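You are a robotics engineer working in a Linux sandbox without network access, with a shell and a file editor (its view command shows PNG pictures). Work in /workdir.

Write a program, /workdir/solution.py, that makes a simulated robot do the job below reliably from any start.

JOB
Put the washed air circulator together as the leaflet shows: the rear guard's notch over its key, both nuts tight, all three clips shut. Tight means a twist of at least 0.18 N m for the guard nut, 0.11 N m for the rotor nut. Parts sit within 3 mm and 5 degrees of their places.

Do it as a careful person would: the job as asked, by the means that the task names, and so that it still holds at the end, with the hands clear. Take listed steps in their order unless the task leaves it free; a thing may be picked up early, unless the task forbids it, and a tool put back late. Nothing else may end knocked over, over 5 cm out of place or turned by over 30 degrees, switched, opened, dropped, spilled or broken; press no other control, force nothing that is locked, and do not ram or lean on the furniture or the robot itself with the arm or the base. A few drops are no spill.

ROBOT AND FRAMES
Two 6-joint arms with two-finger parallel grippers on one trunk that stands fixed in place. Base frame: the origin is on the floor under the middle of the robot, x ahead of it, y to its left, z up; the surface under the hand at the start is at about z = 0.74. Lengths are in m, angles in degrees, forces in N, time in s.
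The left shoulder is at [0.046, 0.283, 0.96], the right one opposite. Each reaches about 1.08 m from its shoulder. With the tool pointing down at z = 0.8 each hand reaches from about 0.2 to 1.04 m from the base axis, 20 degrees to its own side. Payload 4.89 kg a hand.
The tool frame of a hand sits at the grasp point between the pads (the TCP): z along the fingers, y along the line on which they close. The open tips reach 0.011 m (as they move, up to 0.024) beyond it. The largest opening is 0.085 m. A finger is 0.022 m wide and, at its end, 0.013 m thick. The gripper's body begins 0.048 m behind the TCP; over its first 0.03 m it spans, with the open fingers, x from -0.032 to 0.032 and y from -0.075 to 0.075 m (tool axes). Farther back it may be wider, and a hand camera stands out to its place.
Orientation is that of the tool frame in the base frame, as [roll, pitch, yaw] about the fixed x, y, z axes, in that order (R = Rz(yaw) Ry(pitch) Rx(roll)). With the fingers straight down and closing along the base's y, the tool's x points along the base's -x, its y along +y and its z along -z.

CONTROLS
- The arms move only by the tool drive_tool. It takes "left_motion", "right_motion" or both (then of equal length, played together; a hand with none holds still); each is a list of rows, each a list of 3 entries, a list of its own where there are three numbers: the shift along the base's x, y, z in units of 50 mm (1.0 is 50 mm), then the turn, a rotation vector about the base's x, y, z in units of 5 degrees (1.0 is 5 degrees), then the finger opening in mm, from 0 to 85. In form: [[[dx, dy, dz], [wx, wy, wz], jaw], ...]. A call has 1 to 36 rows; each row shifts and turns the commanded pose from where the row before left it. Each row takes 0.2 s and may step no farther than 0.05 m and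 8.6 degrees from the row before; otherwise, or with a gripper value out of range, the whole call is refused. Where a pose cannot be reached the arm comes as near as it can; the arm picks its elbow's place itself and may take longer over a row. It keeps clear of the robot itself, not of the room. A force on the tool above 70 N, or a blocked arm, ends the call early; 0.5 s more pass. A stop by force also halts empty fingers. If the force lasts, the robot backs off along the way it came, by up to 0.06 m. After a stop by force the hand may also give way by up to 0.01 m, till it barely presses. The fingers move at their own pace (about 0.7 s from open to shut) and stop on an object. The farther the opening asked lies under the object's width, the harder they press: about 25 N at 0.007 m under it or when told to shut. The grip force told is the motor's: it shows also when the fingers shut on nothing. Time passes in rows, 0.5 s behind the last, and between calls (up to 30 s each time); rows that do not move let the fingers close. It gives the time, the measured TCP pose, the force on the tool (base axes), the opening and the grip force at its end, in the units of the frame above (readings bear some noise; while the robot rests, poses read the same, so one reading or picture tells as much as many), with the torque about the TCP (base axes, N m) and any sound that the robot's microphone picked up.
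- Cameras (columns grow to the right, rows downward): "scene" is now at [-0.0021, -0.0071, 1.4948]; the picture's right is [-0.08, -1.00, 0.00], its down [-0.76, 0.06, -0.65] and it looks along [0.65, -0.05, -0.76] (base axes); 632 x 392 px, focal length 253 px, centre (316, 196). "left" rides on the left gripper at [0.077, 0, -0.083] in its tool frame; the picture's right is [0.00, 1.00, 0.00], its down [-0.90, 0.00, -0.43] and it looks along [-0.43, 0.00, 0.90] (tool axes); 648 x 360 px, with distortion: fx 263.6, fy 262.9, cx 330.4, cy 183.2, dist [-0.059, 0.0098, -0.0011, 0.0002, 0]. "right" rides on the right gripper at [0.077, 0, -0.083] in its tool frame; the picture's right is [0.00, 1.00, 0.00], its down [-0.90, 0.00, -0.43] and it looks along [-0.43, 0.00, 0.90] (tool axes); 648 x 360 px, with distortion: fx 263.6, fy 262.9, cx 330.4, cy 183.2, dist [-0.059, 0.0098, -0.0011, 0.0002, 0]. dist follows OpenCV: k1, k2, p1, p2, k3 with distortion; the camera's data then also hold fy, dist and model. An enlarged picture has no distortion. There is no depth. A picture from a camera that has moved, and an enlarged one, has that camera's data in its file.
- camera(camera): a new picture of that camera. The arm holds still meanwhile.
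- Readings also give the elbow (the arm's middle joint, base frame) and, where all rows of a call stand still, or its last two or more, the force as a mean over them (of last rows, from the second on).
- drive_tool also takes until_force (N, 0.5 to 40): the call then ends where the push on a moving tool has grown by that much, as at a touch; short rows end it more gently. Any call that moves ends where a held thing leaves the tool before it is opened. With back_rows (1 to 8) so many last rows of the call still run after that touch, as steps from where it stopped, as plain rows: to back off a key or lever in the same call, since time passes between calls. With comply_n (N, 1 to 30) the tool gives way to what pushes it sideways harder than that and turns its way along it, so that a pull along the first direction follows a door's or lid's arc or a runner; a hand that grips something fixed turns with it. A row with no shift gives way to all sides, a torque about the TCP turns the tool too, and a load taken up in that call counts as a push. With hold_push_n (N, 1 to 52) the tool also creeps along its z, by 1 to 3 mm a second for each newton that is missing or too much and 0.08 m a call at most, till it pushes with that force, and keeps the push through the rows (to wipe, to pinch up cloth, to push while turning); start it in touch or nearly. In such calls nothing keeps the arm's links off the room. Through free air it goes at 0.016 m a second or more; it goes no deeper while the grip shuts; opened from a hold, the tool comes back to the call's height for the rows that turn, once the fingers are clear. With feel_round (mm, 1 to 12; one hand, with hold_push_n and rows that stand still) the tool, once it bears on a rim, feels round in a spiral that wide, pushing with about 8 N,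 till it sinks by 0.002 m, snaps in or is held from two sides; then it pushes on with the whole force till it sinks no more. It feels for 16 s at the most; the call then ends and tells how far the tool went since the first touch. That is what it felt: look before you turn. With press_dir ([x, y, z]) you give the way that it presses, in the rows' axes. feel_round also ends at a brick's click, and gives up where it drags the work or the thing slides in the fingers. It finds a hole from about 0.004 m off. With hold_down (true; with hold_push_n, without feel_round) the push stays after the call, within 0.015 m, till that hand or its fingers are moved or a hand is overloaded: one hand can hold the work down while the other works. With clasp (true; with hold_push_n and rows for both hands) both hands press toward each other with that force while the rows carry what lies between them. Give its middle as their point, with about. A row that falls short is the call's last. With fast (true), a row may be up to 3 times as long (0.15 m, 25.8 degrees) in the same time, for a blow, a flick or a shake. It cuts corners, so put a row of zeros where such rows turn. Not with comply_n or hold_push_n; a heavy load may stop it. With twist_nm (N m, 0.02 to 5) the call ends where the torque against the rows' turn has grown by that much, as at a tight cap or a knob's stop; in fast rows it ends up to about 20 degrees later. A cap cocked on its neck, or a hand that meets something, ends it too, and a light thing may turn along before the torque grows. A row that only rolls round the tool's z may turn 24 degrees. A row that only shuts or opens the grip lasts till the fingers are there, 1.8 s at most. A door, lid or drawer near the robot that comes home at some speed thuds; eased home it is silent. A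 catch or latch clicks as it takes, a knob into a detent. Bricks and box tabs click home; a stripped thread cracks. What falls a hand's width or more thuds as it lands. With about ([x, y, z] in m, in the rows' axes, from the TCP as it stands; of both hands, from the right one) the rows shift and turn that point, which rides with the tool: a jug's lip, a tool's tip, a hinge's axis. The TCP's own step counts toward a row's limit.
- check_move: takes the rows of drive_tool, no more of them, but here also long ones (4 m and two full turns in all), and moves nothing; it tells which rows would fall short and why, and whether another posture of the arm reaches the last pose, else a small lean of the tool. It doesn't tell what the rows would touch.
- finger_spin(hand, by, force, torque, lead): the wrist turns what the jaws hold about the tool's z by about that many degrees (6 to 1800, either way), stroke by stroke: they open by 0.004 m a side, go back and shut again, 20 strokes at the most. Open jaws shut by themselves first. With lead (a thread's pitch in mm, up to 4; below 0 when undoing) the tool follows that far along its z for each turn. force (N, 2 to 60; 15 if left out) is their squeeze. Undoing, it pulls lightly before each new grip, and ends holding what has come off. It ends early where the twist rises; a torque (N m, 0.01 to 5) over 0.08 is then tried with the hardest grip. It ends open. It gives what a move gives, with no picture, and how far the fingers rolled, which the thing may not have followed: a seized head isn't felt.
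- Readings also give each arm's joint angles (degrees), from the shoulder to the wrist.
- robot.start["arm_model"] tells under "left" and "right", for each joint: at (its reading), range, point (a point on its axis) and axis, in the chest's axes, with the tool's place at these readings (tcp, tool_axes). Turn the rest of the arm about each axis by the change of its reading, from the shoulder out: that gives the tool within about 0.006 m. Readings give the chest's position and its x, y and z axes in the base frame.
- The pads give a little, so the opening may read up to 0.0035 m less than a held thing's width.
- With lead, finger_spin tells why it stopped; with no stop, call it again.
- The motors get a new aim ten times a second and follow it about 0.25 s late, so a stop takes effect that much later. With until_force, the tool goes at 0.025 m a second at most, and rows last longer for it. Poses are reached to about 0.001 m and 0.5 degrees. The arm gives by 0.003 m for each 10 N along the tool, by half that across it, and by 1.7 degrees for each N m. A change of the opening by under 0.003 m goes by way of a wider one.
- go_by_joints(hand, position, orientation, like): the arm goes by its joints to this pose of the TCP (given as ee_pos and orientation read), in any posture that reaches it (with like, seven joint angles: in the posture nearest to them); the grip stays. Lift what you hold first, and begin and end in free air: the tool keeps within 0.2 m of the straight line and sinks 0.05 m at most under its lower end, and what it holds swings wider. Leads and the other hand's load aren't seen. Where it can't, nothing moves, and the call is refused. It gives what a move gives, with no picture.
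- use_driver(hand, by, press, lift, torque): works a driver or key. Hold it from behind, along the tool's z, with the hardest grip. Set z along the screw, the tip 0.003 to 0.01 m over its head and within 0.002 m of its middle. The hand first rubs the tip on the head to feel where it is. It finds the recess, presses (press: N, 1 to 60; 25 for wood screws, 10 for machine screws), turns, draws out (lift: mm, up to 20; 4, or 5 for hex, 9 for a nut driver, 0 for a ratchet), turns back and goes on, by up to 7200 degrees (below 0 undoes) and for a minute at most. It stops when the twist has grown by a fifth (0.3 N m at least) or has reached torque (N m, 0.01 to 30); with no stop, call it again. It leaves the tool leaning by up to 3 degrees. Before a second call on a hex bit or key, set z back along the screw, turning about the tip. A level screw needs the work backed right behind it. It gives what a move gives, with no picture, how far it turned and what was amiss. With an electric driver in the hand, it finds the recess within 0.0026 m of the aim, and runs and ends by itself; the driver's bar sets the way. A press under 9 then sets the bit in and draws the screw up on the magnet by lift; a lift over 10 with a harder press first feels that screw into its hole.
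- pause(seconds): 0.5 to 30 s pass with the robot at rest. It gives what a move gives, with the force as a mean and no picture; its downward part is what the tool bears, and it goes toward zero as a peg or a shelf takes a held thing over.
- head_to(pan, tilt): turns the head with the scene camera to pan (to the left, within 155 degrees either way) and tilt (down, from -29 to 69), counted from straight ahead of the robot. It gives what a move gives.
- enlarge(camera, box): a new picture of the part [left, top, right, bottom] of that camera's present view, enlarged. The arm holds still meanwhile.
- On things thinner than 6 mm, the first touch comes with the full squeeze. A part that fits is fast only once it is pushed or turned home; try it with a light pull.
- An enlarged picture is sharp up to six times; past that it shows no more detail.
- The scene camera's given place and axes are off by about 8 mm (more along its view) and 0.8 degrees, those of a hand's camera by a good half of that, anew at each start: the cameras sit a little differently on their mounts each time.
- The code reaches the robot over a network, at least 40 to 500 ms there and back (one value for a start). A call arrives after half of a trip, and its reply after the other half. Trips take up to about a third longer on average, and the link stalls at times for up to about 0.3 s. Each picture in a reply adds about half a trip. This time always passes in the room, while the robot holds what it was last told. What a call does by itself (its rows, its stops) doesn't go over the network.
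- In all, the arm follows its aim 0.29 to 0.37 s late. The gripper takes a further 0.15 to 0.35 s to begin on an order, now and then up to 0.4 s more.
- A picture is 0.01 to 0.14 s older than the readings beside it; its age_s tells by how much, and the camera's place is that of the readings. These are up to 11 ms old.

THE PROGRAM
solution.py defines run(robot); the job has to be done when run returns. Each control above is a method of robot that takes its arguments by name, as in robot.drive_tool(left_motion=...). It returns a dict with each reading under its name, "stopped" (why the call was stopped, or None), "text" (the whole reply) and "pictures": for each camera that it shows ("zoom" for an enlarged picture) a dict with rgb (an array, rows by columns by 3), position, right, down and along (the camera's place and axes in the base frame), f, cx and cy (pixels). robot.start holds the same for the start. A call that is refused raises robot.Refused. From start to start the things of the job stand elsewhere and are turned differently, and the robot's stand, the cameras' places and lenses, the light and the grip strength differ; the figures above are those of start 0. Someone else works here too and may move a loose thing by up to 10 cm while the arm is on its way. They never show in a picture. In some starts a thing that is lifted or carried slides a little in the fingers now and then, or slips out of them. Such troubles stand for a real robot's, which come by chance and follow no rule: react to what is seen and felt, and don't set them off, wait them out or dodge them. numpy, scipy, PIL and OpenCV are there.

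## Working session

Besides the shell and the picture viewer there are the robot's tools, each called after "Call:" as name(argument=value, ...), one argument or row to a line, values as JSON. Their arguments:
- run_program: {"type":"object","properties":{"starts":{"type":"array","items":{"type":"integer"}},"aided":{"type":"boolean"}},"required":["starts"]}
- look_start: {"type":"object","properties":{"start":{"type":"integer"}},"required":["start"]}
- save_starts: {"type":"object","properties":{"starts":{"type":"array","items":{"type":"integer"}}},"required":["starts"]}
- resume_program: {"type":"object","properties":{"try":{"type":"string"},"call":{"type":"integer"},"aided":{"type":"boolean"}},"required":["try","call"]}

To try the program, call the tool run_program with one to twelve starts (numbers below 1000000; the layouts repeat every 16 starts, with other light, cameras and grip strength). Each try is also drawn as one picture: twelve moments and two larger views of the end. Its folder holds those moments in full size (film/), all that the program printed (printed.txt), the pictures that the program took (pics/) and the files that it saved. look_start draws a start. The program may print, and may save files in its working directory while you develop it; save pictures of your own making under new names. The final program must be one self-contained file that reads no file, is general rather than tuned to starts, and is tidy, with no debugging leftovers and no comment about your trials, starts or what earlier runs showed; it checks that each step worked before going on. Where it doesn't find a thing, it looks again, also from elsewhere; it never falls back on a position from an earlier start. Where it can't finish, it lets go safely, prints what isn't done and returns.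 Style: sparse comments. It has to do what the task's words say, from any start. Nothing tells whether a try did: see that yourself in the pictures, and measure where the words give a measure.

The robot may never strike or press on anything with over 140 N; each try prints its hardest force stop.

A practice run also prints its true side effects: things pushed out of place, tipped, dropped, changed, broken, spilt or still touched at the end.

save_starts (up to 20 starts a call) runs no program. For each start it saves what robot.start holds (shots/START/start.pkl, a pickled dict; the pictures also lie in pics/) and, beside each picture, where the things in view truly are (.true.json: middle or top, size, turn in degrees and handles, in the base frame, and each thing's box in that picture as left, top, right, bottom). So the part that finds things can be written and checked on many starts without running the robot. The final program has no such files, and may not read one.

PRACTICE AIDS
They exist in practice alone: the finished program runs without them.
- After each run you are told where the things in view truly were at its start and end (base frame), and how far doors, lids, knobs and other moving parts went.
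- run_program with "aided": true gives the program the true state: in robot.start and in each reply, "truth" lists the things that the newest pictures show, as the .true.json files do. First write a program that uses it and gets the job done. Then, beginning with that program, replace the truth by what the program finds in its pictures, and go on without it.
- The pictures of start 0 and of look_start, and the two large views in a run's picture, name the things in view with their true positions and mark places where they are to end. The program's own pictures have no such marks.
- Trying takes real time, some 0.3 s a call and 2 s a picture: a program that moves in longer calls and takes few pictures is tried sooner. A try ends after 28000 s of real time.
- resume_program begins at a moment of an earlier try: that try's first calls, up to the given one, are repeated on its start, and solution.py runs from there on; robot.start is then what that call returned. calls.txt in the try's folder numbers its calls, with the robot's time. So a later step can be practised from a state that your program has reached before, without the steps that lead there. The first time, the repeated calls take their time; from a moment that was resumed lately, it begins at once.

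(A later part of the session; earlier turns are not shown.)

```bash
cd /workdir; cat src/a_base.py src/b_vision.py
```

```text
"""Assembles the air circulator: rear guard, guard nut, rotor, rotor nut, front guard, clips."""
import contextlib
import itertools

import cv2
import numpy as np
from scipy import ndimage
from scipy.spatial.transform import Rotation

TABLE = 0.74
UP = np.array([0.0, 0.0, 1.0])
TOOL_DOWN = np.diag([-1.0, 1.0, -1.0])


class Trouble(Exception):
    """A step did not work."""


# ---------------------------------------------------------------- geometry

def turn(vector):
    return Rotation.from_rotvec(vector).as_matrix()


def spin(degrees):
    return turn(np.multiply.outer(np.radians(degrees), UP))


def radial(degrees):
    a = np.radians(degrees)
    return np.stack([np.cos(a), np.sin(a), np.zeros_like(a)], -1)


def bearing(v):
    return np.degrees(np.arctan2(v[..., 1], v[..., 0]))


def wrap(degrees, period=360.0):
    return (degrees + period / 2) % period - period / 2


def norm(v):
    return np.linalg.norm(v, axis=-1)


def unit(v):
    return v / np.maximum(norm(v), 1e-9)[..., None]


def dot(a, b):
    return (a * b).sum(-1)


def grid(*axes):
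    return np.array(list(itertools.product(*axes)), float).T


def tool_axes(yaw, lean=0.0, toward=0.0):
    """Fingers down and turned by yaw, then tipped by lean so that they point toward a bearing."""
    yaw, lean, toward = np.broadcast_arrays(yaw, lean, toward)
    return turn(np.radians(lean)[..., None] * radial(toward - 90.0)) @ spin(yaw) @ TOOL_DOWN


def tipping(axis):
    """Rotation vector that takes the vertical to this axis."""
    side = np.cross(UP, axis)
    return unit(side) * np.arctan2(norm(side), axis[2])


def angle_between(a, b):
    return np.degrees(np.arccos(np.clip(((a * b).sum((-1, -2)) - 1) / 2, -1, 1)))


def tilt_of(axes):
    return np.degrees(np.arccos(np.clip(axes[2, 2], -1, 1)))


def yaw_of(axes):
    return bearing((turn(-tipping(axes[:, 2])) @ axes)[:, 0])


def on_table(p):
    return np.append(p[:2], TABLE)


def fingertip(gap):
    """How far the fingertips reach beyond the TCP at this opening."""
    return np.interp(gap, [0.028, 0.044, 0.065, 0.085], [0.0237, 0.022, 0.018, 0.011])
# ---------------------------------------------------------------- cameras

def ramp(value, low, high):
    return np.clip((value - low) / (high - low), 0, 1)


def box_corners(xs, ys, zs):
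    return grid(xs, ys, zs).T


def finger_hulls(gap):
    """Convex pieces of both fingers in the tool frame."""
    tip, h = fingertip(gap), gap / 2
    knuckle = box_corners((-0.014, 0.014), (h + 0.002, h + 0.024), (tip - 0.056, tip - 0.04))
    hulls = [box_corners((-0.0115, 0.0115), (h - 0.0005, h + 0.008), (tip - 0.04, tip + 0.0005)),
             box_corners((-0.008, 0.008), (h, h + 0.014), (tip - 0.045, tip - 0.003)),
             np.vstack([knuckle, box_corners((-0.02, 0.02), (0.008, 0.03), (-0.075,))]),
             box_corners((-0.008, 0.008), (h + 0.01, h + 0.04), (tip - 0.06, tip - 0.04)),
             box_corners((-0.012, 0.012), (0.045, 0.08), (-0.075, -0.04))]
    return hulls + [hull * [1, -1, 1] for hull in hulls]


class Camera:
    """A hand's camera, with the correction of its mount and the colour in which it sees the table."""

    def __init__(self, arm, picture):
        self.arm, self.first = arm, picture
        self.fix = np.zeros(6)
        self.grey = None
        axes = Rotation.from_matrix(np.array([picture[k] for k in ("right", "down", "along")]).T).as_matrix()
        self.mount_p = arm.R.T @ (picture["position"] - arm.p)
        self.mount_R = arm.R.T @ axes

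    def shoot(self):
        name = self.arm.name
        return View(self, self.arm.robot.camera(camera=name)["pictures"][name])

    def enlarge(self, points):
        """An enlarged picture that holds these points."""
        arm = self.arm
        axes = arm.R @ self.mount_R
        here = dict(self.first, position=arm.p + arm.R @ self.mount_p,
                    right=axes[:, 0], down=axes[:, 1], along=axes[:, 2])
        uv = View(self, here).project(points)
        size = np.array(self.first["rgb"].shape[1::-1])
        low = np.clip(uv.min(0), 0, size - 40)
        high = np.clip(uv.max(0), low + 40, size)
        box = [int(v) for v in (*low, *high)]
        return View(self, arm.robot.enlarge(camera=arm.name, box=box)["pictures"]["zoom"])


class View:
    """One picture with the place it was taken from."""

    def __init__(self, camera, picture):
        self.camera, self.rgb, self.gap = camera, np.asarray(picture["rgb"]), camera.arm.gap
        self.axes = Rotation.from_matrix(np.array([picture[k] for k in ("right", "down", "along")]).T).as_matrix()
        self.position = np.array(picture["position"], float)
        self.tool_R = self.axes @ camera.mount_R.T
        self.tool_p = self.position - self.tool_R @ camera.mount_p
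        self.focal = np.array([picture["f"], picture.get("fy", picture["f"])])
        self.centre = np.array([picture["cx"], picture["cy"]]) - 0.5
        self.dist = picture.get("dist")
        self.layers = {}

    def pose(self, fix=None):
        fix = self.camera.fix if fix is None else fix
        return self.position + self.axes @ fix[:3], self.axes @ turn(fix[3:])

    def project(self, points, fix=None):
        position, axes = self.pose(fix)
        q = (points - position) @ axes
        n = q[..., :2] / np.maximum(q[..., 2:], 0.005)
        if self.dist is not None:
            k1, k2, p1, p2, k3 = self.dist
            x, y = n[..., 0], n[..., 1]
            r = np.minimum(x * x + y * y, 3.0)
            n = n * (1 + r * (k1 + r * (k2 + r * k3)))[..., None]
            n = n + (r < 3.0)[..., None] * np.stack([2 * p1 * x * y + p2 * (r + 2 * x * x),
                                                     p1 * (r + 2 * y * y) + 2 * p2 * x * y], -1)
        return self.centre + self.focal * n

    def covered(self, hulls):
        """Mask of the pixels that these convex bodies hide."""
        mask = np.zeros(self.rgb.shape[:2], np.uint8)
        position, axes = self.pose()
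        for hull in hulls:
            ends = hull[:, None] + (hull[None] - hull[:, None]) * np.linspace(0, 0.5, 4)[:, None, None, None]
            points = ends.reshape(-1, 3) if len(hull) <= 16 else hull
            points = points[(points - position) @ axes[:, 2] > 0.01]
            if len(points) > 2:
                uv = np.clip(self.project(points), -5000, 5000).astype(np.int32)
                cv2.fillConvexPoly(mask, cv2.convexHull(uv), 1)
        return mask

    def hide(self, hulls):
        self.layers["open"] = self.layer("open") * (1 - self.covered(hulls))
        return self

    def layer(self, name):
        if name not in self.layers:
            self.layers[name] = self._layer(name).astype(np.float32)
        return self.layers[name]

    def _layer(self, name):
        if name == "open":
            return 1 - self.covered([self.tool_p + h @ self.tool_R.T for h in finger_hulls(self.gap)])
        if name == "colour":
            grey = self.camera.grey
            return cv2.GaussianBlur(self.rgb.astype(np.float32), (0, 0), 0.6) / grey
        if name.startswith("not "):
            return 1 - self.layer(name[4:])
        red, green, blue = self.layer("colour").transpose(2, 0, 1)
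        light = (red + green + blue) / 3
        if name == "light":
            return light
        if name == "shade":
            return np.log(light + 0.1) * -0.7
        if name == "green":
            return green - red
        if name == "red":
            return (red - blue) / (light + 0.3)
        if name == "cream":
            return 3 * np.minimum(self.layer("red"), 0.3 - self.layer("red")).clip(-0.1, 0.12) + 0.4 * light
        cool, warm = (green - red) / (light + 0.1), (red - blue) / (light + 0.1)
        if name == "teal":
            return ramp(cool, 0.12, 0.25)
        if name == "orange":
            return ramp(warm, 0.35, 0.55)
        if name == "white":
            return ramp(light, 1.08, 1.3) * ramp(warm, 0.45, 0.3) * ramp(cool, 0.25, 0.12)
        if name == "dark":
            return ramp(light, 0.85, 0.55) * ramp(np.hypot(cool, warm), 0.25, 0.15)
        return ramp(np.hypot(cool, warm), 0.13, 0.07) * ramp(light, 0.45, 0.6) * ramp(light, 1.45, 1.25)

    def sample(self, image, uv):
        """Values at these pixels; NaN outside the picture."""
        if isinstance(image, str):
            image = self.layer(image)
        flat = uv.reshape(-1, 2)
        values = ndimage.map_coordinates(image, [flat[:, 1], flat[:, 0]], order=1, cval=np.nan)
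        return values.reshape(uv.shape[:-1])

    def seen(self, name, points):
        """Values of a layer at these points; NaN where the fingers or the frame hide them."""
        uv = self.project(points)
        return np.where(self.sample("open", uv) > 0.99, self.sample(name, uv), np.nan)


# ---------------------------------------------------------------- searching the table

def disc(inner, outer, z):
    points = grid(*[np.arange(-outer, outer + 1e-6, max(outer / 40, 0.001))] * 2, [z]).T
    reach = norm(points[:, :2])
    return points[(reach >= inner) & (reach <= outer)]


class Chart:
    """What several views show together on level planes over the table."""

    def __init__(self, views, hidden=(), cell=0.004, level=TABLE, witnesses=1):
        self.views, self.cell, self.level, self.witnesses = views, cell, level, witnesses
        xs, ys = np.arange(0.16, 1.44, cell), np.arange(-0.8, 0.8, cell)
        self.xy = np.stack(np.meshgrid(xs, ys, indexing="ij"), -1)
        self.open = [v.layer("open") * (1 - v.covered(hidden)) for v in views]
        self.planes, self.maps = {}, {}

    def plane(self, name, z):
        """The mean of a layer on the plane z above the level, and where some view sees that plane."""
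        z = round(z, 3)
        if z not in self.maps:
            points = np.dstack([self.xy, np.full(self.xy.shape[:2], self.level + z)])
            uvs = [v.project(points).astype(np.float32) for v in self.views]
            weights = [cv2.remap(free, uv, None, cv2.INTER_LINEAR) for free, uv in zip(self.open, uvs)]
            self.maps[z] = uvs, weights
        if (name, z) not in self.planes:
            uvs, weights = self.maps[z]
            total = sum(w * cv2.remap(v.layer(name), uv, None, cv2.INTER_LINEAR)
                        for v, uv, w in zip(self.views, uvs, weights))
            cover = sum(weights)
            self.planes[name, z] = total / np.maximum(cover, self.witnesses), np.minimum(cover, 1)
        return self.planes[name, z]

    def score(self, template, yaw=0.0):
        """For each place, how well the template's patches (layer, points, floor, full) show there."""
        score = 1.0
        for name, points, floor, full in template:
            cells = np.round((points @ spin(yaw).T)[:, :2] / self.cell).astype(int)
            half = abs(cells).max()
            kernel = np.zeros((2 * half + 1,) * 2, np.float32)
            np.add.at(kernel, tuple((cells + half).T), 1 / len(cells))
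            value, cover = (cv2.filter2D(m, -1, kernel, borderType=cv2.BORDER_CONSTANT)
                            for m in self.plane(name, points[0, 2]))
            score = score * (floor + (1 - floor) * np.clip(value / np.maximum(cover, 0.5) / full, 0, 1))
        return score

    def peaks(self, score, count=3, apart=0.04):
        """The best places as (score, point)."""
        score, found = cv2.GaussianBlur(score, (0, 0), 1), []
        for _ in range(count):
            cell = np.unravel_index(score.argmax(), score.shape)
            near = norm(self.xy - self.xy[cell]) < apart
            top = near & (score >= 0.9 * score[cell])
            found.append((score[cell], np.append(self.xy[top].mean(0), self.level)))
            score[near] = 0
        return found


# ---------------------------------------------------------------- fitting outlines

class Edge:
    """An outline of a part. Of each sample's alternatives the outermost shows; the layer falls across it."""

    def __init__(self, points, outward, layer, reach=1.0, weight=1.0, either_way=False):
        self.points, self.outward = points, outward
        self.along, self.round = np.cross(UP, outward), True
        self.layer, self.reach, self.weight, self.either_way = layer, reach, weight, either_way


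def ring(profile, layer, inner=False, samples=72, **kwargs):
    out = radial(np.arange(samples) * 360.0 / samples)
    points = np.stack([r * out + z * UP for r, z in profile], 1)
    return Edge(points, -out if inner else out, layer, **kwargs)


def strip(corners, layer, turns=(0,), spacing=0.003, thick=0.0, **kwargs):
    """Straight edges through corners that run anticlockwise round the part, repeated at these turns."""
    corners, points, along = np.array(corners, float), [], []
    for a, b in zip(corners, corners[1:]):
        n = max(1, round(norm(b - a) / spacing))
        points.append(a + np.outer((np.arange(n) + 0.5) / n, b - a))
        along.append(np.tile(unit(b - a), (n, 1)))
    points, along = (np.vstack([np.vstack(v) @ spin(t).T for t in turns]) for v in (points, along))
    edge = Edge(np.stack([points, points + thick * UP], 1), unit(np.cross(along, UP)), layer, **kwargs)
    edge.along, edge.round = along, False
    return edge


def silhouette(view, edge, p, R, fix=None):
    """The edge's samples as the view shows them: model points, pixels, normals and pixels per metre."""
    points = p + edge.points @ R.T
    uv = view.project(points, fix)
    along = unit(view.project(points[:, 0] + 1e-4 * edge.along @ R.T, fix) - uv[:, 0])
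    normal = along[:, ::-1] * [1, -1]
    normal *= np.sign(dot(view.project(points[:, 0] + 1e-4 * edge.outward @ R.T, fix) - uv[:, 0], normal))[:, None]
    index = np.arange(len(uv)), dot(uv, normal[:, None]).argmax(1)
    scale = view.focal[0] / np.maximum((points[index] - view.position) @ view.axes[:, 2], 0.02)
    return edge.points[index], uv[index], normal, scale


def sweep(views, edges, p, R, places, axes, blur=0.0005):
    """Of these poses near (p, R), the one at which the outlines show best."""
    total = np.zeros(len(places))
    for view, edge in itertools.product(views, edges):
        own, _, normal, scale = silhouette(view, edge, p, R)
        sigma = max(1.0, blur * np.median(scale))
        smooth = cv2.GaussianBlur(view.layer(edge.layer), (0, 0), sigma)
        smooth[cv2.erode(view.layer("open"), np.ones((5, 5))) < 1] = np.nan
        uv = view.project(places[:, None] + own @ axes.swapaxes(-1, -2))
        fall = view.sample(smooth, uv - sigma * normal) - view.sample(smooth, uv + sigma * normal)
        fall = np.nan_to_num(abs(fall) if edge.either_way else fall)
        total += edge.weight * np.tanh(fall / 0.12).sum(1)
    best = total.argmax()
    return places[best], axes[best]


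def trace(view, edge, p, R, reach, fix=None):
    """Seeks the edge near its expected place: model points, found pixels, normals per metre, and found flags."""
    own, uv, normal, scale = silhouette(view, edge, p, R, fix)
    along = normal[:, ::-1] * [1, -1]
    span = max(2.5, min(reach, edge.reach) * np.median(scale))
    blur = max(1.0, span / 8)
    offsets = np.arange(-span - 2 * blur, span + 2 * blur, 0.5)
    line = uv[:, None] + normal[:, None] * offsets[:, None]
    values = sum(view.sample(edge.layer, line + s * along[:, None]) for s in (-1.5, 0, 1.5)) / 3
    values[~(view.sample("open", line) > 0.99)] = np.nan
    fall = -ndimage.gaussian_filter1d(values, 2 * blur, axis=1, order=1, truncate=2.0) * 5 * blur
    visible = ~np.isnan(fall[:, len(offsets) // 2])
    fall = np.nan_to_num(abs(fall) if edge.either_way else fall, nan=9.0)
    peak = (fall[:, 1:-1] >= fall[:, :-2]) & (fall[:, 1:-1] >= fall[:, 2:]) & (fall[:, 1:-1] < 9)
    rank = np.where(peak & (abs(offsets[1:-1]) <= span), fall[:, 1:-1] * (1 - 0.4 * (offsets[1:-1] / span) ** 2), 0)
    i, j = np.arange(len(uv)), rank.argmax(1) + 1
    before, top, after = fall[i, j - 1], fall[i, j], fall[i, j + 1]
    shift = offsets[j] + 0.25 * (before - after) / np.minimum(before - 2 * top + after, -1e-9)
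    found = rank.max(1) > 0.05
    return own[visible], (uv + normal * shift[:, None])[visible], (normal / scale[:, None])[visible], found[visible]


ON_TABLE = np.array([0.02, 0.02, 1e-5, 1e-4, 1e-4, 0.3])
LEVEL = np.array([0.01, 0.01, 0.01, 1e-4, 1e-4, 0.3])
LOOSE = np.array([0.01, 0.01, 0.01, 0.2, 0.2, 0.3])
MOUNT_DOUBT = np.array([0.004, 0.004, 0.006, 0.008, 0.008, 0.008])


def fit(views, edges, p, R, doubt=ON_TABLE, reach=0.008, finest=0.0012, frame=np.eye(3), calibrate=False):
    """Fits a part's pose, and on request the camera's mount, to its outlines.

    Returns the pose, the share of each edge that was found where expected, and the mount's correction.
    """
    x = np.zeros(12)
    x[6:] = views[0].camera.fix
    spread = np.r_[doubt, MOUNT_DOUBT]
    free = np.arange(12 if calibrate else 6)

    def state(x, edge=None):
        turning = x[3:6] * [1, 1, not (edge and edge.round)]
        return p + frame @ x[:3], turn(frame @ turning) @ R, x[6:] if calibrate else None

    def miss_of(x, view, edge, own, uv, normal, _):
        q, A, fix = state(x, edge)
        return dot(view.project(q + own @ A.T, fix) - uv, normal)

    def misses(x, traces):
        return [miss_of(x, *traced) for traced in traces]

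    for window in [w for w in (0.016, 0.008, 0.008, 0.004, 0.003, 0.002, 0.0012, 0.0012) if finest <= w <= reach]:
        traces = [(v, e, *trace(v, e, *state(x, e)[:2], window, state(x)[2])) for v in views for e in edges]
        weight = np.concatenate([e.weight * found * (1.0 if window <= e.reach else 0.1)
                                 for _, e, _, _, _, found in traces])
        for _ in range(4):
            miss = np.concatenate(misses(x, traces))
            slope = np.stack([(np.concatenate(misses(x + 1e-6 * np.eye(12)[k], traces)) - miss) / 1e-6
                              for k in free], 1)
            w = weight / (1 + (miss / (0.25 * window)) ** 2) / 0.001 ** 2
            normal = slope.T @ (w[:, None] * slope) + np.diag(spread[free] ** -2.0)
            x[free] -= np.linalg.solve(normal, slope.T @ (w * miss) + x[free] / spread[free] ** 2)
    hits = [(t[1], t[5] & (abs(m) < 0.0007)) for t, m in zip(traces, misses(x, traces))]
    shares = [sum(h.sum() for f, h in hits if f is e) / max(sum(len(h) for f, h in hits if f is e), 12) for e in edges]
    return *state(x)[:2], np.array(shares), x[6:]
```

```bash
cd /workdir; cat src/c_arm.py
```

```text
# ---------------------------------------------------------------- arms

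def finger_balls(gap):
    tip, half = fingertip(gap), gap / 2
    balls = [(x, half + 0.0065, tip - z, 0.007) for x in (-0.005, 0.005) for z in (0.007, 0.018, 0.03)]
    balls += [(0.0, half + 0.014, tip - 0.045, 0.016), (0.0, half / 2 + 0.025, tip - 0.06, 0.018),
              (0.0, 0.067, -0.038, 0.012)]
    return np.array(balls + [(x, -y, z, r) for x, y, z, r in balls])


HAND_BALLS = np.array(
    [(x, y, -0.066, 0.02) for x in (-0.014, 0.014) for y in (-0.055, -0.025, 0.0, 0.025, 0.055)]
    + [(0.0, 0.0, -z, 0.043) for z in (0.1, 0.135, 0.17, 0.21, 0.26)]
    + [(x, y, z, 0.027) for x in (-0.022, 0.022) for y in (-0.024, 0.024) for z in (-0.1, -0.13)]
    + [(-0.034, 0.0, -0.095, 0.028), (0.082, 0.0, -0.094, 0.03), (0.055, 0.0, -0.125, 0.025)])


class Arm:
    """One arm: readings, reach, clearance and guarded moves."""

    def __init__(self, robot, name, room):
        self.robot, self.name, self.room = robot, name, room
        self.side = 1 if name == "left" else -1
        start = robot.start
        self.base = np.add(start["chest position"], start["arm_model"][name]["point"][0])
        self.rest = np.array([self.base[0] + 0.36, self.base[1], TABLE + 0.44])
        self.load = None
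        self.read(start)
        self.aim = self.p, self.R
        self.jaw = min(85.0, 1000 * self.gap)
        self.camera = Camera(self, start["pictures"][name])

    def read(self, reply):
        self.p = np.array(reply[self.name + "_ee_pos"], float)
        self.R = Rotation.from_euler("xyz", reply[self.name + "_orientation"], degrees=True).as_matrix()
        self.gap = reply[self.name + "_finger_gap"]
        self.force = np.array(reply.get(self.name + "_mean force", reply[self.name + "_force"]), float)
        self.stopped = reply["stopped"] or ("it fell short" if "out of reach" in reply["text"] else None)
        if self.load:
            p, R = self.load.in_hand
            self.load.p, self.load.R = self.p + self.R @ p, self.R @ R
        return reply

    def take(self, part):
        """From here on the part's pose follows the hand."""
        self.load = part
        part.in_hand = self.R.T @ (part.p - self.p), self.R.T @ part.R

    def leave(self):
        self.load.in_hand = None
        self.load = None

    def holding(self, p, R):
        """The tool's pose that gives the load this pose."""
        own_p, own_R = self.load.in_hand
        axes = R @ own_R.T
        return p - axes @ own_p, axes

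    def heading(self, point):
        d = point - self.base
        return bearing(d) + self.side * np.degrees(np.arcsin(np.clip(0.1333 / norm(d[..., :2]), -1, 1)))

    def posture(self, p, R):
        """Spare reach, wrist roll, and balls (centres, radii) round the forearm and wrist."""
        z = R[..., 2]
        wrist = p - 0.242 * z
        heading = self.heading(wrist)
        ahead, out = radial(heading), self.side * radial(heading + 90.0)
        link = unit(np.cross(z, out * self.side))
        knuckle = wrist - 0.0997 * link
        end = knuckle + 0.1333 * out
        span = end - self.base
        length = norm(span)
        rise = np.arctan2(span[..., 2], dot(span, ahead))
        rise = rise + np.arccos(np.clip((length ** 2 + 0.425 ** 2 - 0.392 ** 2) / (0.85 * length), -1, 1))
        elbow = self.base + 0.425 * (ahead * np.cos(rise)[..., None] + UP * np.sin(rise)[..., None])
        roll = np.degrees(np.arctan2(dot(np.cross(link, R[..., 0]), z), -dot(link, R[..., 0])))
        balls = [end + (elbow - end) * t for t in np.linspace(0, 0.9, 7)]
        balls += [end + 0.025 * out, end - 0.06 * out, knuckle - 0.025 * link, knuckle + 0.04 * link]
        off_trunk, off_other = knuckle[..., 0] - 0.19, norm((wrist - self.rest * [1, -1, 1])[..., :2]) - 0.24
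        spare = np.min([0.817 - length, length - 0.2, off_trunk, off_other], 0)
        return spare, roll, np.stack(balls, -2), np.full(len(balls), 0.048)

    def clearance(self, p, R, gap=None, touching=(), with_load=True):
        """Least distance to the room. Fingers and load may touch the table and the things named."""
        _, _, centres, radii = self.posture(p, R)

        def placed(balls):
            return p[..., None, :] + np.einsum("...ij,nj->...ni", R, balls[:, :3])

        skip = [self.load] if self.load else []
        least = self.room.clearance(np.concatenate([centres, placed(HAND_BALLS)], -2),
                                    np.r_[radii, HAND_BALLS[:, 3]], skip)
        front = finger_balls(self.gap if gap is None else gap)
        if self.load and with_load:
            front = np.vstack([front, self.load.balls_in_hand()])
        near = self.room.clearance(placed(front), front[:, 3], skip + list(touching), table=not touching)
        return np.minimum(least, near)

    def cost(self, p, R, need=0.004, **kwargs):
        """How awkward these poses are; infinite where out of reach or too near to something."""
        spare, roll, _, _ = self.posture(p, R)
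        room, within = np.zeros(spare.shape), (spare > 0.004) & (abs(roll) < 168)
        room[within] = self.clearance(p[within], R[within], **kwargs)
        cost = 1500 * np.maximum(0.03 - spare, 0) + 800 * np.maximum(0.025 - room, 0)
        cost = cost + 0.02 * abs(roll) + 0.5 * np.maximum(abs(roll) - 150, 0)
        return np.where(room > need, cost, np.inf)

    def _angles(self, p, R):
        """Lean as a rotation vector, and yaw unwrapped to suit the wrist's roll."""
        lean = tipping(-R[:, 2])
        yaw = bearing(-(turn(-lean) @ R)[:, 0])
        about = self.heading(p - 0.242 * R[:, 2]) + self.posture(p, R)[1]
        return lean, about + wrap(yaw - about)

    def line(self, start, goal, step=0.04, ease=False):
        (p0, R0), (p1, R1) = start, goal
        (lean0, yaw0), (lean1, yaw1) = self._angles(p0, R0), self._angles(p1, R1)
        swing = abs(yaw1 - yaw0) + np.degrees(norm(lean1 - lean0))
        rows = max(norm(p1 - p0) / step, swing / 8.0, 1e-3)
        n = int(np.ceil(rows * (1.3 if ease and rows > 1 else 1.0)))
        t = np.arange(1, n + 1) / n
        if ease:
            t = t - 0.28 * np.sin(2 * np.pi * t) / (2 * np.pi)
        axes = turn(lean0 + np.outer(t, lean1 - lean0)) @ spin(yaw0 + t * (yaw1 - yaw0)) @ TOOL_DOWN
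        return p0 + np.outer(t, p1 - p0), axes

    def _rows(self, points, axes):
        shifts = np.diff(np.vstack([self.aim[0], points]), axis=0) / 0.05
        before = np.concatenate([self.aim[1][None], axes[:-1]])
        turns = Rotation.from_matrix(axes @ before.transpose(0, 2, 1)).as_rotvec(degrees=True) / 5
        return [[s.tolist(), w.tolist(), self.jaw] for s, w in zip(shifts, turns)]

    def still(self, rows):
        return [[[0, 0, 0], [0, 0, 0], self.jaw]] * rows

    def drive(self, rows, **options):
        for i in range(0, len(rows), 36):
            self.read(self.robot.drive_tool(**{self.name + "_motion": rows[i:i + 36]}, **options))
            if self.stopped:
                self.aim = self.p, self.R
                break
        return not self.stopped

    def follow(self, points, axes, settle=0, **options):
        """Rows count from the commanded pose, about which the measured one scatters."""
        done = self.drive(self._rows(points, axes) + self.still(settle), **options)
        trust = 0.15 if done and norm(self.p - points[-1]) < 0.007 and angle_between(self.R, axes[-1]) < 3 else 1.0
        off = Rotation.from_matrix(self.R @ axes[-1].T).as_rotvec()
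        self.aim = points[-1] + trust * (self.p - points[-1]), turn(trust * off) @ axes[-1]
        return done

    def move(self, p, R=None, step=0.03, settle=0, **options):
        """Straight move; False if something stopped it."""
        goal = (np.array(p, float), self.aim[1] if R is None else R)
        return self.follow(*self.line(self.aim, goal, step, not options), settle, **options)

    def feel_in(self):
        self.drive(self.still(3), hold_push_n=6, feel_round=3, press_dir=[0, 0, -1])
        self.aim = self.p, self.R

    def slide(self, shift):
        """Moves level while pressing down lightly."""
        rows = self._rows(*self.line(self.aim, (self.aim[0] + shift, self.aim[1]), 0.004))
        self.drive(self.still(2) + rows, hold_push_n=4, press_dir=[0, 0, -1])
        self.aim = self.p, self.R

    def spin(self, **options):
        """True if the twist rose to the torque asked for."""
        self.read(self.robot.finger_spin(hand=self.name, **options))
        self.aim = self.p, self.R
        return "rose to the torque" in (self.stopped or "")

    def holds(self):
        return self.gap > self.load.width - 0.004

    def feel(self):
        self.drive(self.still(5))
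        return self.force

    def grip(self, jaw):
        self.jaw = float(jaw)
        self.drive(self.still(1))

    def _raised(self, p, R, height):
        via = np.array([p[0], p[1], max(p[2], height)])
        while self.posture(via, R)[0] < 0.01 and norm(via - self.base) > 0.4:
            via = via - 0.005 * radial(bearing(via - self.base))
        return via if via[2] > p[2] else p, R

    def _advance(self, start, goal, need):
        """The last clear pose within reach on the straight way from start; the goal itself if all is clear."""
        points, axes = self.line(start, goal, 0.012)
        spare, roll, _, _ = self.posture(points, axes)
        least = min(0.002, self.posture(*self.aim)[0] - 0.001)
        good = np.cumprod((spare > least) & (abs(roll) < 173) & (self.clearance(points, axes) >= need(points))).sum()
        return goal if good == len(points) else (points[good - 1], axes[good - 1]) if good else start

    def _is_clear(self, way, need):
        return all(self._advance(a, b, need) is b for a, b in zip(way, way[1:]))

    def _plain_ways(self, start, goal):
        yield [start, goal]
        for back in (0.0, 0.08):
            ends = [(p - back * R[:, 2], R) for p, R in (start, goal)]
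            for height in np.arange(TABLE + 0.1, TABLE + 0.52, 0.04):
                way = [start, ends[0], *(self._raised(*end, height) for end in ends), ends[1], goal]
                yield [start] + [b for a, b in zip(way, way[1:]) if b is goal or norm(b[0] - a[0]) > 1e-6]

    def _winding_ways(self, start, goal, need):
        """Ways through two random trees that grow from both ends."""
        random = np.random.default_rng(0)
        trees = [[start]], [[goal]]
        for i in range(240):
            tree = trees[i % 2]
            branch = tree[random.integers(len(tree))]
            aim = branch[-1][0] + random.normal(0.04 * UP, 0.06), turn(random.normal(0, 0.15, 3)) @ branch[0][1]
            tip = self._advance(branch[-1], aim, need)
            if norm(tip[0] - branch[-1][0]) > 0.01:
                tree.append(branch + [tip])
                other = max(trees[1 - i % 2], key=lambda b: 2 * b[-1][0][2] - norm(b[-1][0] - tip[0]))
                if self._is_clear([tip, other[-1]], need):
                    way = tree[-1] + other[::-1]
                    yield self._shortened(way[::-1] if i % 2 else way, need)

    def _shortened(self, way, need):
        if len(way) < 3:
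            return way
        far = next((k for k in range(len(way) - 1, 1, -1) if self._is_clear([way[0], way[k]], need)), 1)
        return way[:1] + self._shortened(way[far:], need)

    def route(self, p, R):
        """Poses along a way to this pose that keeps clear of the room, the more so the farther from its ends."""
        start, goal = self.aim, (p, R)
        if self.posture(p, R)[0] < 0:
            raise Trouble(f"the {self.name} arm does not reach so far")
        ends = [(end[0], self.clearance(*end) - 0.002) for end in (start, goal)]
        for margin in (0.022, 0.014, 0.008):
            def need(points, margin=margin):
                near = [room + 12 * margin * np.maximum(norm(points - end) - 0.012, 0) for end, room in ends]
                return np.minimum(margin, np.minimum(*near))

            for way in itertools.chain(self._plain_ways(start, goal), self._winding_ways(start, goal, need)):
                if self._is_clear(way, need):
                    return way
        raise Trouble(f"there is no clear way for the {self.name} arm")

    def travel(self, p, R, jaw=None, settle=1):
        if jaw is not None:
            self.jaw = float(jaw)
        way, legs = self.route(np.array(p, float), R), []
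        for leg in zip(way, way[1:]):
            room = self.clearance(*self.line(*leg, 0.012)).min()
            legs.append(self.line(*leg, np.clip(room, 0.012, 0.025 if self.load else 0.045), True))
        if not self.follow(*map(np.concatenate, zip(*legs)), settle):
            raise Trouble(f"the {self.name} arm was stopped: {self.stopped}")

    def lift(self, rise):
        """Raises the load off the table, slantwise where that keeps the hand clearer."""
        slant, way = grid((0, 0.25, 0.5, 0.75, 1), range(0, 360, 30))
        points = self.p + np.multiply.outer((0.25, 0.5, 0.75, 1), rise * (UP + slant[:, None] * radial(way)))
        axes = np.broadcast_to(self.R, points.shape + (3,))
        room = np.minimum(self.clearance(points, axes, touching=[self.load]), 0.015).mean(0)
        best = (room - 0.002 * slant - (self.posture(points[-1], axes[-1])[0] < 0.002)).argmax()
        return self.move(points[-1, best], step=0.012, settle=1)

    def park(self):
        if norm(self.p - self.rest) > 0.02:
            self.travel(self.rest, tool_axes(0.0), jaw=85, settle=0)

    def sight(self, target, spot, yaws=range(-180, 180, 30), leans=range(0, 56, 5), ways=(-60, -30, 0, 30, 60)):
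        """Cheapest pose that brings the target to this spot of the tool frame, with its cost; a load stays level."""
        yaw, lean, toward = grid(yaws, leans, ways)
        heading = self.heading(target)
        R = tool_axes(heading + yaw, lean, heading + toward)
        if self.load:
            R = R @ TOOL_DOWN @ self.load.in_hand[1].T
        p = target - R @ spot
        cost = self.cost(p, R, need=0.015) + lean + 0.01 * abs(toward) + 0.04 * angle_between(R, self.R)
        cost = cost + 25 * self.room.blockers(p + R @ self.camera.mount_p, target)
        if self.load:
            cost = cost + 100 * norm((p + R @ self.load.in_hand[0] - self.load.p)[:, :2])
        best = cost.argmin()
        return cost[best], p[best], R[best]
```

```bash
cd /workdir; cat src/d_parts.py
```

```text
# ---------------------------------------------------------------- the things on the table

GUARD_SEAT = 0.105
SHAFT_TOP = 0.169
OVERTURN = np.diag([1.0, -1.0, -1.0])
CLIP_TURNS = (0, 120, 240)
CLIP_HINGE = np.array([0.096, 0.0, 0.036])
CLIP_SHAPE = [box_corners((-0.001, 0.0235), (-0.0075, 0.0075), (-0.002, 0.001)),
              box_corners((0.013, 0.0155), (-0.0075, 0.0075), (0.0, 0.009))]
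BLADE = np.array([(18.1, -32.0, 3.6), (24.6, -41.7, 3.3), (36.5, -50.3, 3.7), (51.4, -48.2, 4.8), (64.9, -34.5, 6.7),
                  (70.3, -21.5, 8.9), (73.2, -6.9, 11.1), (69.7, 10.2, 13.7), (59.8, 17.4, 14.6),
                  (46.1, 13.9, 14.8), (27.3, 5.0, 14.9)]) / 1000


def sector(radii, bearings, z):
    r, a = grid(radii, bearings)
    return r[:, None] * radial(a) + z * UP


def thrice(points):
    return np.vstack([points @ spin(t).T for t in CLIP_TURNS])


class Thing:
    """A thing's pose (the middle of its underside) and its shape as upright cylinders (x, y, radius, low, high)."""
    name = ""
    solids = ()
    edges = ()
    template = ()
    marks = ()
    proof = ()
    least_share = 0.0

    def __init__(self):
        self.p, self.R = None, np.eye(3)
        self.in_hand = None
        self.blocked = []
        solids = np.array(self.solids)
        self.radius, self.height = (norm(solids[:, :2]) + solids[:, 2]).max(), solids[:, 4].max()

    @property
    def yaw(self):
        return yaw_of(self.R)

    @contextlib.contextmanager
    def imagined_at(self, p, R):
        kept, self.p, self.R = (self.p, self.R), p, R
        try:
            yield
        finally:
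            self.p, self.R = kept

    def distance(self, points):
        q = ((points - self.p) @ self.R)[..., None, :]
        solids = np.array(self.solids)
        side = norm(q[..., :2] - solids[:, :2]) - solids[:, 2]
        above = np.maximum(solids[:, 3] - q[..., 2], q[..., 2] - solids[:, 4])
        outside = np.hypot(np.maximum(side, 0), np.maximum(above, 0))
        return (outside + np.minimum(np.maximum(side, above), 0)).min(-1)

    def hulls(self, margin=0.0):
        out = radial(np.arange(0, 360, 20.0))
        return [self.p + np.vstack([(x, y, z) + (r + margin) * out for z in (low, high)]) @ self.R.T
                for x, y, r, low, high in self.solids]

    def balls_in_hand(self):
        p, R = self.in_hand
        balls = []
        for x, y, r, low, high in self.solids:
            size = min(r, (high - low) / 2)
            rim = (r - size) * radial(np.arange(0, 360, 24.0 if r > 0.04 else 90.0)) + (x, y, (low + high) / 2)
            balls.append(np.c_[p + rim @ R.T, np.full(len(rim), size)])
        return np.vstack(balls)

    def outline(self, margin=0.008):
        return np.vstack(self.hulls(margin) + [h + margin * UP for h in self.hulls()])

    def merit(self, shares):
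        """How well the outlines that tell this thing from others were found; 1 is enough."""
        shares = shares[:len(self.proof)]
        return shares @ self.proof if shares.min() >= self.least_share else 0.0

    def find_turn(self, views, swing=180.0):
        """Turns the model, by swing at most, to where its marks show best."""
        if not self.marks:
            return
        turns = spin(np.arange(-swing, swing + 0.1, 1.5))
        total = 0
        for weight, layer, points in self.marks:
            places = self.p + points @ (self.R @ turns).swapaxes(1, 2)
            values = np.hstack([view.seen(layer, places) for view in views])
            seen = np.maximum(np.isfinite(values).sum(1), 0.3 * values.shape[1])
            total = total + weight * np.nansum(values, 1) / seen
        self.R = self.R @ turns[ndimage.gaussian_filter1d(total, 1.5).argmax()]

    def gauge(self, view, play, doubt, frame=np.eye(3), pivot=None, swing=15.0):
        """Refines the pose from a close view; False, with the pose unchanged, if the thing isn't there.

        play gives how far the thing may have shifted along the frame's axes and turned about them at the pivot.
        """
        p, R = self.p, self.R
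        pivot = p if pivot is None else pivot
        steps = [0.001] * 3 + [0.0015 / self.radius] * 3
        moves = grid(*[step * np.arange(-round(x / step), round(x / step) + 1) for x, step in zip(play, steps)]).T
        turns = turn(moves[:, 3:] @ frame.T)
        swept = sweep([view], self.edges, p, R, pivot + moves[:, :3] @ frame.T + turns @ (p - pivot), turns @ R)
        for (self.p, self.R), reach in ((swept, 0.004), ((p, R), 0.016)):
            self.find_turn([view], swing)
            self.p, self.R, shares, _ = fit([view], self.edges, self.p, self.R, doubt, reach, frame=frame)
            if self.merit(shares) >= 1:
                return True
        self.p, self.R = p, R
        return False


class Part(Thing):
    """A thing to be mounted. Heights are those of its underside above the table."""
    width = grip_low = entry = rest = seat = 0.0
    home = first_seen = None
    turns = np.arange(0.0, 360.0, 5.0)
    tilts = (15, 30)
    fan_doubt = LOOSE
    hold_play = (0.006, 0, 0.01, 0, 0.25, 0)
    hold_doubt = np.array([0.005, 0.001, 0.005, 0.01, 0.05, 0.05])

    @property
    def is_small(self):
        return self.radius < 0.03

    @property
    def jaw(self):
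        return 1000 * self.width + 18

    def grips(self):
        """Tool poses in the part's frame, and how much each is disliked."""
        lean, yaw = grid(range(0, 51, 5), (0, 180))
        R = tool_axes(yaw, lean, 0.0)
        shift, angle = np.minimum(0.0004 * lean, 0.006), np.radians(lean)
        tip = np.c_[shift * np.cos(angle), 0 * lean, self.grip_low + 0.011 * np.sin(angle)]
        return tip - fingertip(self.width) * R[..., 2], R, lean

    def seek(self, views):
        """Fits the part, which may lie askew, about its present place; False if it isn't there."""
        own = self.template[0][1].mean(0)
        shifts = grid(*[np.arange(-0.015, 0.016, 0.003)] * 3).T

        def fitted(p, R, reach):
            with self.imagined_at(p, R):
                self.find_turn(views)
                p, R, shares, _ = fit(views, self.edges, p, self.R, LOOSE, reach, frame=self.R)
            sunk = p[2] + min(0.0, self.height * R[2, 2]) < TABLE - 0.008
            return 0.0 if sunk else self.merit(shares), p, R

        fits = []
        for tilt, way in [(0, 0), *itertools.product(self.tilts, range(0, 360, 45))]:
            R = turn(np.radians(tilt) * radial(way))
            p = self.p + own - R @ own
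            if self.is_small:
                p = sweep(views, self.edges, p, R, p + shifts, np.tile(R, (len(shifts), 1, 1)), 0.0012)[0]
            fits.append(fitted(p, R, 0.004 if self.is_small else 0.016))
        merit, p, R = fitted(*max(fits, key=lambda found: found[0])[1:], 0.004)
        if merit > 0.8:
            self.p, self.R = p, R
        return merit > 0.8


class Motor(Thing):
    """Its x axis points to the key."""
    name = "motor"
    solids = [(0, 0, 0.075, 0, 0.02), (0, 0, 0.05, 0, 0.106), (0, 0, 0.014, 0.106, SHAFT_TOP)]
    boss = [(0.0139, 0.1061), (0.0135, 0.1227)]
    edges = [ring([(0.0739, 0.002), (0.075, 0.0132)], "green"), ring(boss, "not green"),
             ring([(0.007, 0.128)], "light", samples=36, reach=0.002)]
    proof = (1.0, 1.0)
    key = strip([(0.0148, -0.0026, 0.1055), (0.019, -0.0026, 0.1055), (0.019, 0.0026, 0.1055),
                 (0.0148, 0.0026, 0.1055)], "red", spacing=0.0008, thick=0.002, reach=0.003)
    template = [("teal", disc(0, 0.07, 0.012), 0, 1), ("teal", disc(0.02, 0.036, 0.105), 0, 1),
                ("not teal", disc(0.085, 0.11, 0.0), 0, 1)]
    spot = np.array([0.0, 0.0, 0.16])
    keyed_at = None

    def find_key(self, views):
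        turns = spin(np.arange(0.0, 360.0, 1.5))
        places = self.p + sector((0.0155, 0.017, 0.0185), (-7, -3.5, 0, 3.5, 7), 0.1065) @ turns.swapaxes(1, 2)
        R = turns[sum(np.nansum(view.seen("orange", places), 1) for view in views).argmax()]
        facing = [v for v in views if abs(wrap(bearing(v.position - self.p) - yaw_of(R))) < 115]
        if not facing:
            return False
        _, R, shares, _ = fit(facing, [self.key], self.p, R, ON_TABLE * [0.005, 0.005, 1, 1, 1, 1], 0.003)
        if shares[0] > 0.4:
            self.R, self.keyed_at = R, self.p
        return shares[0] > 0.4

    def knows_key(self):
        """Whether the motor still stands where its key was measured."""
        return norm(self.p - self.keyed_at) < 0.004


class RearGuard(Part):
    """Its x axis points to the notch and to one clip."""
    name = "rear guard"
    solids = [(0, 0, 0.092, 0.014, 0.042), (0, 0, 0.066, 0, 0.014)]
    solids += [(-0.096, y, 0.017, 0.031, 0.04) for y in (-0.01, 0.01)]
    solids += [(*0.107 * radial(t)[:2], 0.016, 0.032, 0.048) for t in CLIP_TURNS]
    rim = [ring([(0.0913, 0.0343), (0.0918, 0.0423)], "light"),
           ring([(0.0861, 0.0355), (0.0856, 0.0391), (0.089, 0.042)], "light", inner=True, reach=0.003, weight=0.5)]
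    plate = [ring([(0.0392, 0.0025), (0.0398, 0.0039)], "light"),
             ring([(0.0166, 0.002), (0.0145, 0.0038)], "light", inner=True, samples=48, reach=0.004)]
    clips = [strip([(a, y, 0.0355), (b, y, 0.0355)], "shade", CLIP_TURNS, 0.0012, 0.0025, reach=0.004)
             for a, b, y in ((0.101, 0.11, -0.0075), (0.11, 0.101, 0.0075))]
    edges = rim + plate + clips
    template = [("white", disc(0.018, 0.038, 0.003), 0, 0.9), ("white", disc(0.084, 0.092, 0.04), 0.1, 0.5),
                ("not white", disc(0.048, 0.075, 0.02), 0, 0.8), ("plain", disc(0.1, 0.115, 0.02), 0.1, 0.7)]
    marks = [(2, "dark", thrice(sector((0.1, 0.103, 0.108, 0.114), (-3, 0, 3), 0.038))),
             (-2, "dark", thrice(sector((0.1, 0.103, 0.108, 0.114), (-10, -8, 8, 10), 0.038))),
             (1, "teal", sector((0.104, 0.106, 0.108), np.arange(172, 189, 2), 0.035)),
             (-1, "teal", sector((0.097, 0.1, 0.114, 0.117), np.arange(174, 187, 2), 0.035)),
             (-1, "white", sector((0.0165, 0.018), (-6, 0, 6), 0.002))]
    on_motor = [("white", disc(0.084, 0.092, 0.146), 0, 0.5), ("teal", disc(0.05, 0.07, 0.012), 0, 0.5),
                ("not white", disc(0.1, 0.115, 0.146), 0.1, 0.8)]
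    spot = np.array([0.01, 0.0, 0.21])
    proof = (1.2, 0.5)
    width, entry, rest, seat = 0.0065, 0.125, GUARD_SEAT, GUARD_SEAT
    turns = np.zeros(1)
    flats = np.array([[0.028, 0.0, 0.004]])
    hold_play = (0, 0, 0.004, 0.3, 0.12, 0)
    hold_doubt = LOOSE

    def grips(self):
        """The rim is pinched between the clips and the handle, with the fingers along the basket's wall."""
        at, flip = grid([a for a in range(0, 360, 6) if abs(wrap(a, 120)) >= 24 and abs(a - 180) >= 30], (90, -90))
        R = tool_axes(at + flip, 18.0, at + 180)
        return 0.088 * radial(at) + 0.0385 * UP - 0.006 * R[..., 2], R, 0.2 * (60 - abs(wrap(at, 120)))

    def follow_clips(self, view, swing):
        self.find_turn([view], swing)
        self.R = fit([view], self.clips, self.p, self.R, ON_TABLE * [0.005, 0.005, 1, 1, 1, 1], 0.003)[1]

    def clip_swing(self, views, angle):
        """How far the clip at this angle is swung up, by its dark silhouette: 0 is open, 90 is shut."""
        def match(swing):
            hulls = [self.p + (CLIP_HINGE + piece @ turn([0, np.radians(swing), 0])) @ (self.R @ spin(angle)).T
                     for piece in CLIP_SHAPE]
            return sum((v.covered(hulls) * (v.layer("dark") - 0.5) * v.layer("open")).sum() / v.focal[0] ** 2
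                       for v in views)

        return max(range(0, 91, 10), key=match)

    def is_hooked(self, view, angle):
        """Whether the dark hook of this clip lies over the front guard's light flange."""
        hook, beside = (view.seen("light", self.p + sector((0.0885, 0.089), np.add(angle, turns), 0.049) @ self.R.T)
                        for turns in ((-2, -1, 0, 1, 2), (-10, -9, -8, 8, 9, 10)))
        if np.isnan(hook).mean() > 0.5 or np.isnan(beside).all():
            raise Trouble("a clip is hidden")
        return np.nanmedian(hook) < 0.7 * np.nanmedian(beside)


class GuardNut(Part):
    name = "guard nut"
    solids = [(0, 0, 0.0235, 0, 0.015)]
    edges = [ring([(0.0227, 0.015)], "shade", either_way=True),
             ring([(0.01455, 0.015)], "shade", inner=True, either_way=True),
             ring([(0.0231, 0.0), (0.0229, 0.015)], "shade", weight=0.5)]
    template = [("dark", disc(0, 0.021, 0.008), 0, 0.8), ("not dark", disc(0.032, 0.045, 0.0), 0, 1),
                ("plain", disc(0.032, 0.05, 0.0), 0, 0.9)]
    spot = np.array([0.0, 0.0, 0.1])
    proof = (0.7, 1.0)
    width, grip_low = 0.045, 0.0045
    flats = np.array([[0.0, 0.0, 0.015]])
    pitch, twist = 1.5, 0.21
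    tilts = (25, 60, 90)
    fan_doubt = LEVEL
    entry, rest, seat = 0.125, 0.1165, 0.1085


class Rotor(Part):
    name = "rotor"
    solids = [(0, 0, 0.073, 0, 0.016), (0, 0, 0.018, 0, 0.028)]
    edges = [strip(BLADE, "red", CLIP_TURNS),
             ring([(0.0044, 0.028)], "light", inner=True, samples=24, reach=0.003, weight=2)]
    template = [("orange", disc(0, 0.022, 0.018), 0, 0.9), ("orange", disc(0.035, 0.068, 0.01), 0, 0.5),
                ("not orange", disc(0.08, 0.1, 0.01), 0, 1), ("plain", disc(0.08, 0.1, 0.0), 0.2, 0.8)]
    marks = [(1, "orange", thrice(sector((0.035, 0.05, 0.06), np.arange(-52, 13, 4), 0.01))),
             (-1, "orange", thrice(sector((0.035, 0.05, 0.06), np.arange(22, 57, 4), 0.01)))]
    spot = np.array([0.0, 0.0, 0.12])
    proof = (1.8,)
    width, grip_low = 0.0352, 0.017
    flats = np.vstack([thrice(sector((0.055,), (-30, -15, 0), 0.008)), (0, 0, 0.028)])
    entry, rest, seat = SHAFT_TOP, 0.128, 0.128


class RotorNut(Part):
    name = "rotor nut"
    solids = [(0, 0, 0.0145, 0, 0.021)]
    edges = [ring([(0.014, 0.0003), (0.0138, 0.0171), (0.0116, 0.0206)], "cream")]
    template = [("white", disc(0, 0.012, 0.016), 0, 0.7), ("not white", disc(0.022, 0.034, 0.016), 0, 1),
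                ("plain", disc(0.025, 0.042, 0.0), 0, 0.9)]
    spot = np.array([0.0, 0.0, 0.1])
    proof = (1.5,)
    width, grip_low = 0.0275, 0.006
    flats = np.array([[0.0, 0.0, 0.021]])
    pitch, twist = 1.25, 0.15
    tilts = (25, 60, 90)
    fan_doubt = LEVEL
    hold_play = (0, 0, 0.006, 0, 0, 0)
    hold_doubt = np.array([0.0003, 0.001, 0.005, 1e-4, 1e-4, 0.05])
    entry, rest, seat = SHAFT_TOP, 0.1638, 0.156
    bore = ring([(0.0042, 0.021)], "light", inner=True, samples=24, either_way=True)

    def grips(self):
        """From the cap's end and, for a nut that lies upside down, from the open end."""
        p, R, dislike = super().grips()
        return np.r_[p, p @ OVERTURN + self.height * UP], np.r_[R, OVERTURN @ R], np.r_[dislike, dislike]

    def gauge(self, view, *args, **kwargs):
        found = super().gauge(view, *args, **kwargs)
        if found and not self.in_hand and tilt_of(self.R) < 8:
            if trace(view, self.bore, self.p, self.R, 0.002)[3].sum() > 16:
                self.p, self.R = self.p + self.height * self.R[:, 2], self.R @ OVERTURN
        return found


class FrontGuard(Part):
    name = "front guard"
    solids = [(0, 0, 0.092, 0, 0.022), (0, 0, 0.078, 0.02, 0.044), (0, 0, 0.022, 0.044, 0.059)]
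    edges = [ring([(0.0904, 0.005), (0.0917, 0.0111)], "light", reach=0.004),
             ring([(0.0219, 0.0443), (0.0216, 0.0562), (0.0194, 0.059)], "green")]
    template = [("teal", disc(0, 0.018, 0.056), 0, 0.8), ("not teal", disc(0.032, 0.06, 0.05), 0, 1),
                ("white", disc(0.082, 0.091, 0.012), 0.1, 0.5), ("not white", disc(0.1, 0.115, 0.01), 0.1, 0.8)]
    spot = np.array([0.005, 0.0, 0.16])
    proof, least_share = (1.2, 1.2), 0.2
    width, grip_low = 0.0424, 0.047
    flats = sector((0.0912,), range(0, 360, 15), 0.011)
    entry, rest, seat = 0.147, 0.1413, 0.1413


class Hazard(Thing):
    """The space in which a part that fell on the fan may be lying."""
    solids = [(0, 0, 0.15, 0, 0.25)]


def on_board(across, up):
    """Points of the leaflet's leaning face."""
    x, v = grid(across, up)
    return np.c_[x, 0.505 * v, 0.863 * v]


class Leaflet(Thing):
    """Its origin is the middle of its lower front edge; y points to its back."""
    name = "leaflet"
    solids = [(0, 0.1, 0.235, 0, 0.265)]
    home = None
    corners = np.vstack([box_corners((-0.21, 0.21), (0, 0.193), (0,)),
                         box_corners((-0.21, 0.21), (0.155, 0.193), (0.265,))])
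    edges = [strip(on_board((-0.21, 0.21), (0.002,)), "light", spacing=0.01),
             strip(on_board((0.21,), (0.002, 0.3)), "light", spacing=0.01),
             strip(on_board((-0.21,), (0.3, 0.002)), "light", spacing=0.01)]
    across = np.arange(-0.2, 0.201, 0.02)
    template = [("white", on_board(across, (0.012,)), 0, 0.7),
                ("white", on_board(across, (0.135,)), 0.2, 0.6),
                ("plain", box_corners(across, (-0.015, -0.03), (0,)), 0, 0.8),
                ("not white", box_corners((-0.235, -0.25), (0, 0.015), (0.01,)), 0.2, 1),
                ("not white", box_corners((0.235, 0.25), (0, 0.015), (0.01,)), 0.2, 1),
                ("teal", on_board((-0.17, -0.157, -0.144), (0.166,)), 0.2, 0.6),
                ("teal", on_board((0.03, 0.045, 0.06), (0.038,)), 0.2, 0.6)]

    def distance(self, points):
        x, y, z = np.moveaxis((points - self.p) @ self.R, -1, 0)
        section = np.max([0.505 * z - 0.863 * y, -y, y - 0.193, z - 0.265], 0)
        end = abs(x) - 0.21
        return np.hypot(np.maximum(section, 0), np.maximum(end, 0)) + np.minimum(np.maximum(section, end), 0)

    def hulls(self, margin=0.0):
        grown = self.corners + margin * np.sign(self.corners - [0, 0.1, 0]) * [1, 0.3, 1]
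        return [self.p + grown @ self.R.T]

    def locate(self, views):
        chart = Chart(views, cell=0.01)
        score, yaw = max((chart.score(self.template, yaw).max(), yaw) for yaw in range(0, 360, 4))
        if score < 0.12:
            return False
        _, p = chart.peaks(chart.score(self.template, yaw), 1)[0]
        self.p, self.R = fit(views, self.edges, p, spin(yaw), reach=0.016, finest=0.004)[:2]
        return True

    def grips(self):
        """Tool poses that pinch the middle of the top edge."""
        R = self.R @ tool_axes(np.array([0.0, 180.0]), 30.0, -90.0)
        return np.tile(self.p + self.R @ [0.0, 0.147, 0.252], (2, 1)), R


class Room:
    """The table and what is known to stand on it."""

    def __init__(self):
        self.things = []

    def placed(self, skip=()):
        return [t for t in self.things if t.p is not None and t.in_hand is None and t not in skip]

    def clearance(self, centres, radii, skip=(), table=True):
        distance = centres[..., 2] - TABLE if table else np.ones(centres.shape[:-1])
        for thing in self.placed(skip):
            distance = np.minimum(distance, thing.distance(centres))
        return (distance - radii).min(-1)

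    def blockers(self, eyes, target):
        """How many things lie between each eye and the target, other than those at the target itself."""
        points = target + (eyes - target)[:, None] * np.linspace(0.1, 1, 19)[:, None]
        return sum(t.distance(points).min(1) < 0.012 for t in self.placed() if t.distance(target) > 0.012)


def table_colour(views, centre):
    """The commonest colour on the table round this point."""
    pixels = []
    for view in views:
        uv = view.project(centre + disc(0.09, 0.15, -centre[2] + TABLE)[::5])
        column, row = uv[view.sample("open", uv) > 0.99].astype(int).T
        pixels.append(view.rgb[row, column])
    pixels = np.vstack(pixels).astype(float)
    colour = np.median(pixels, 0)
    for _ in range(4):
        colour = np.median(pixels[norm(pixels / colour - 1) <= np.percentile(norm(pixels / colour - 1), 60)], 0)
    return colour.astype(np.float32)
```

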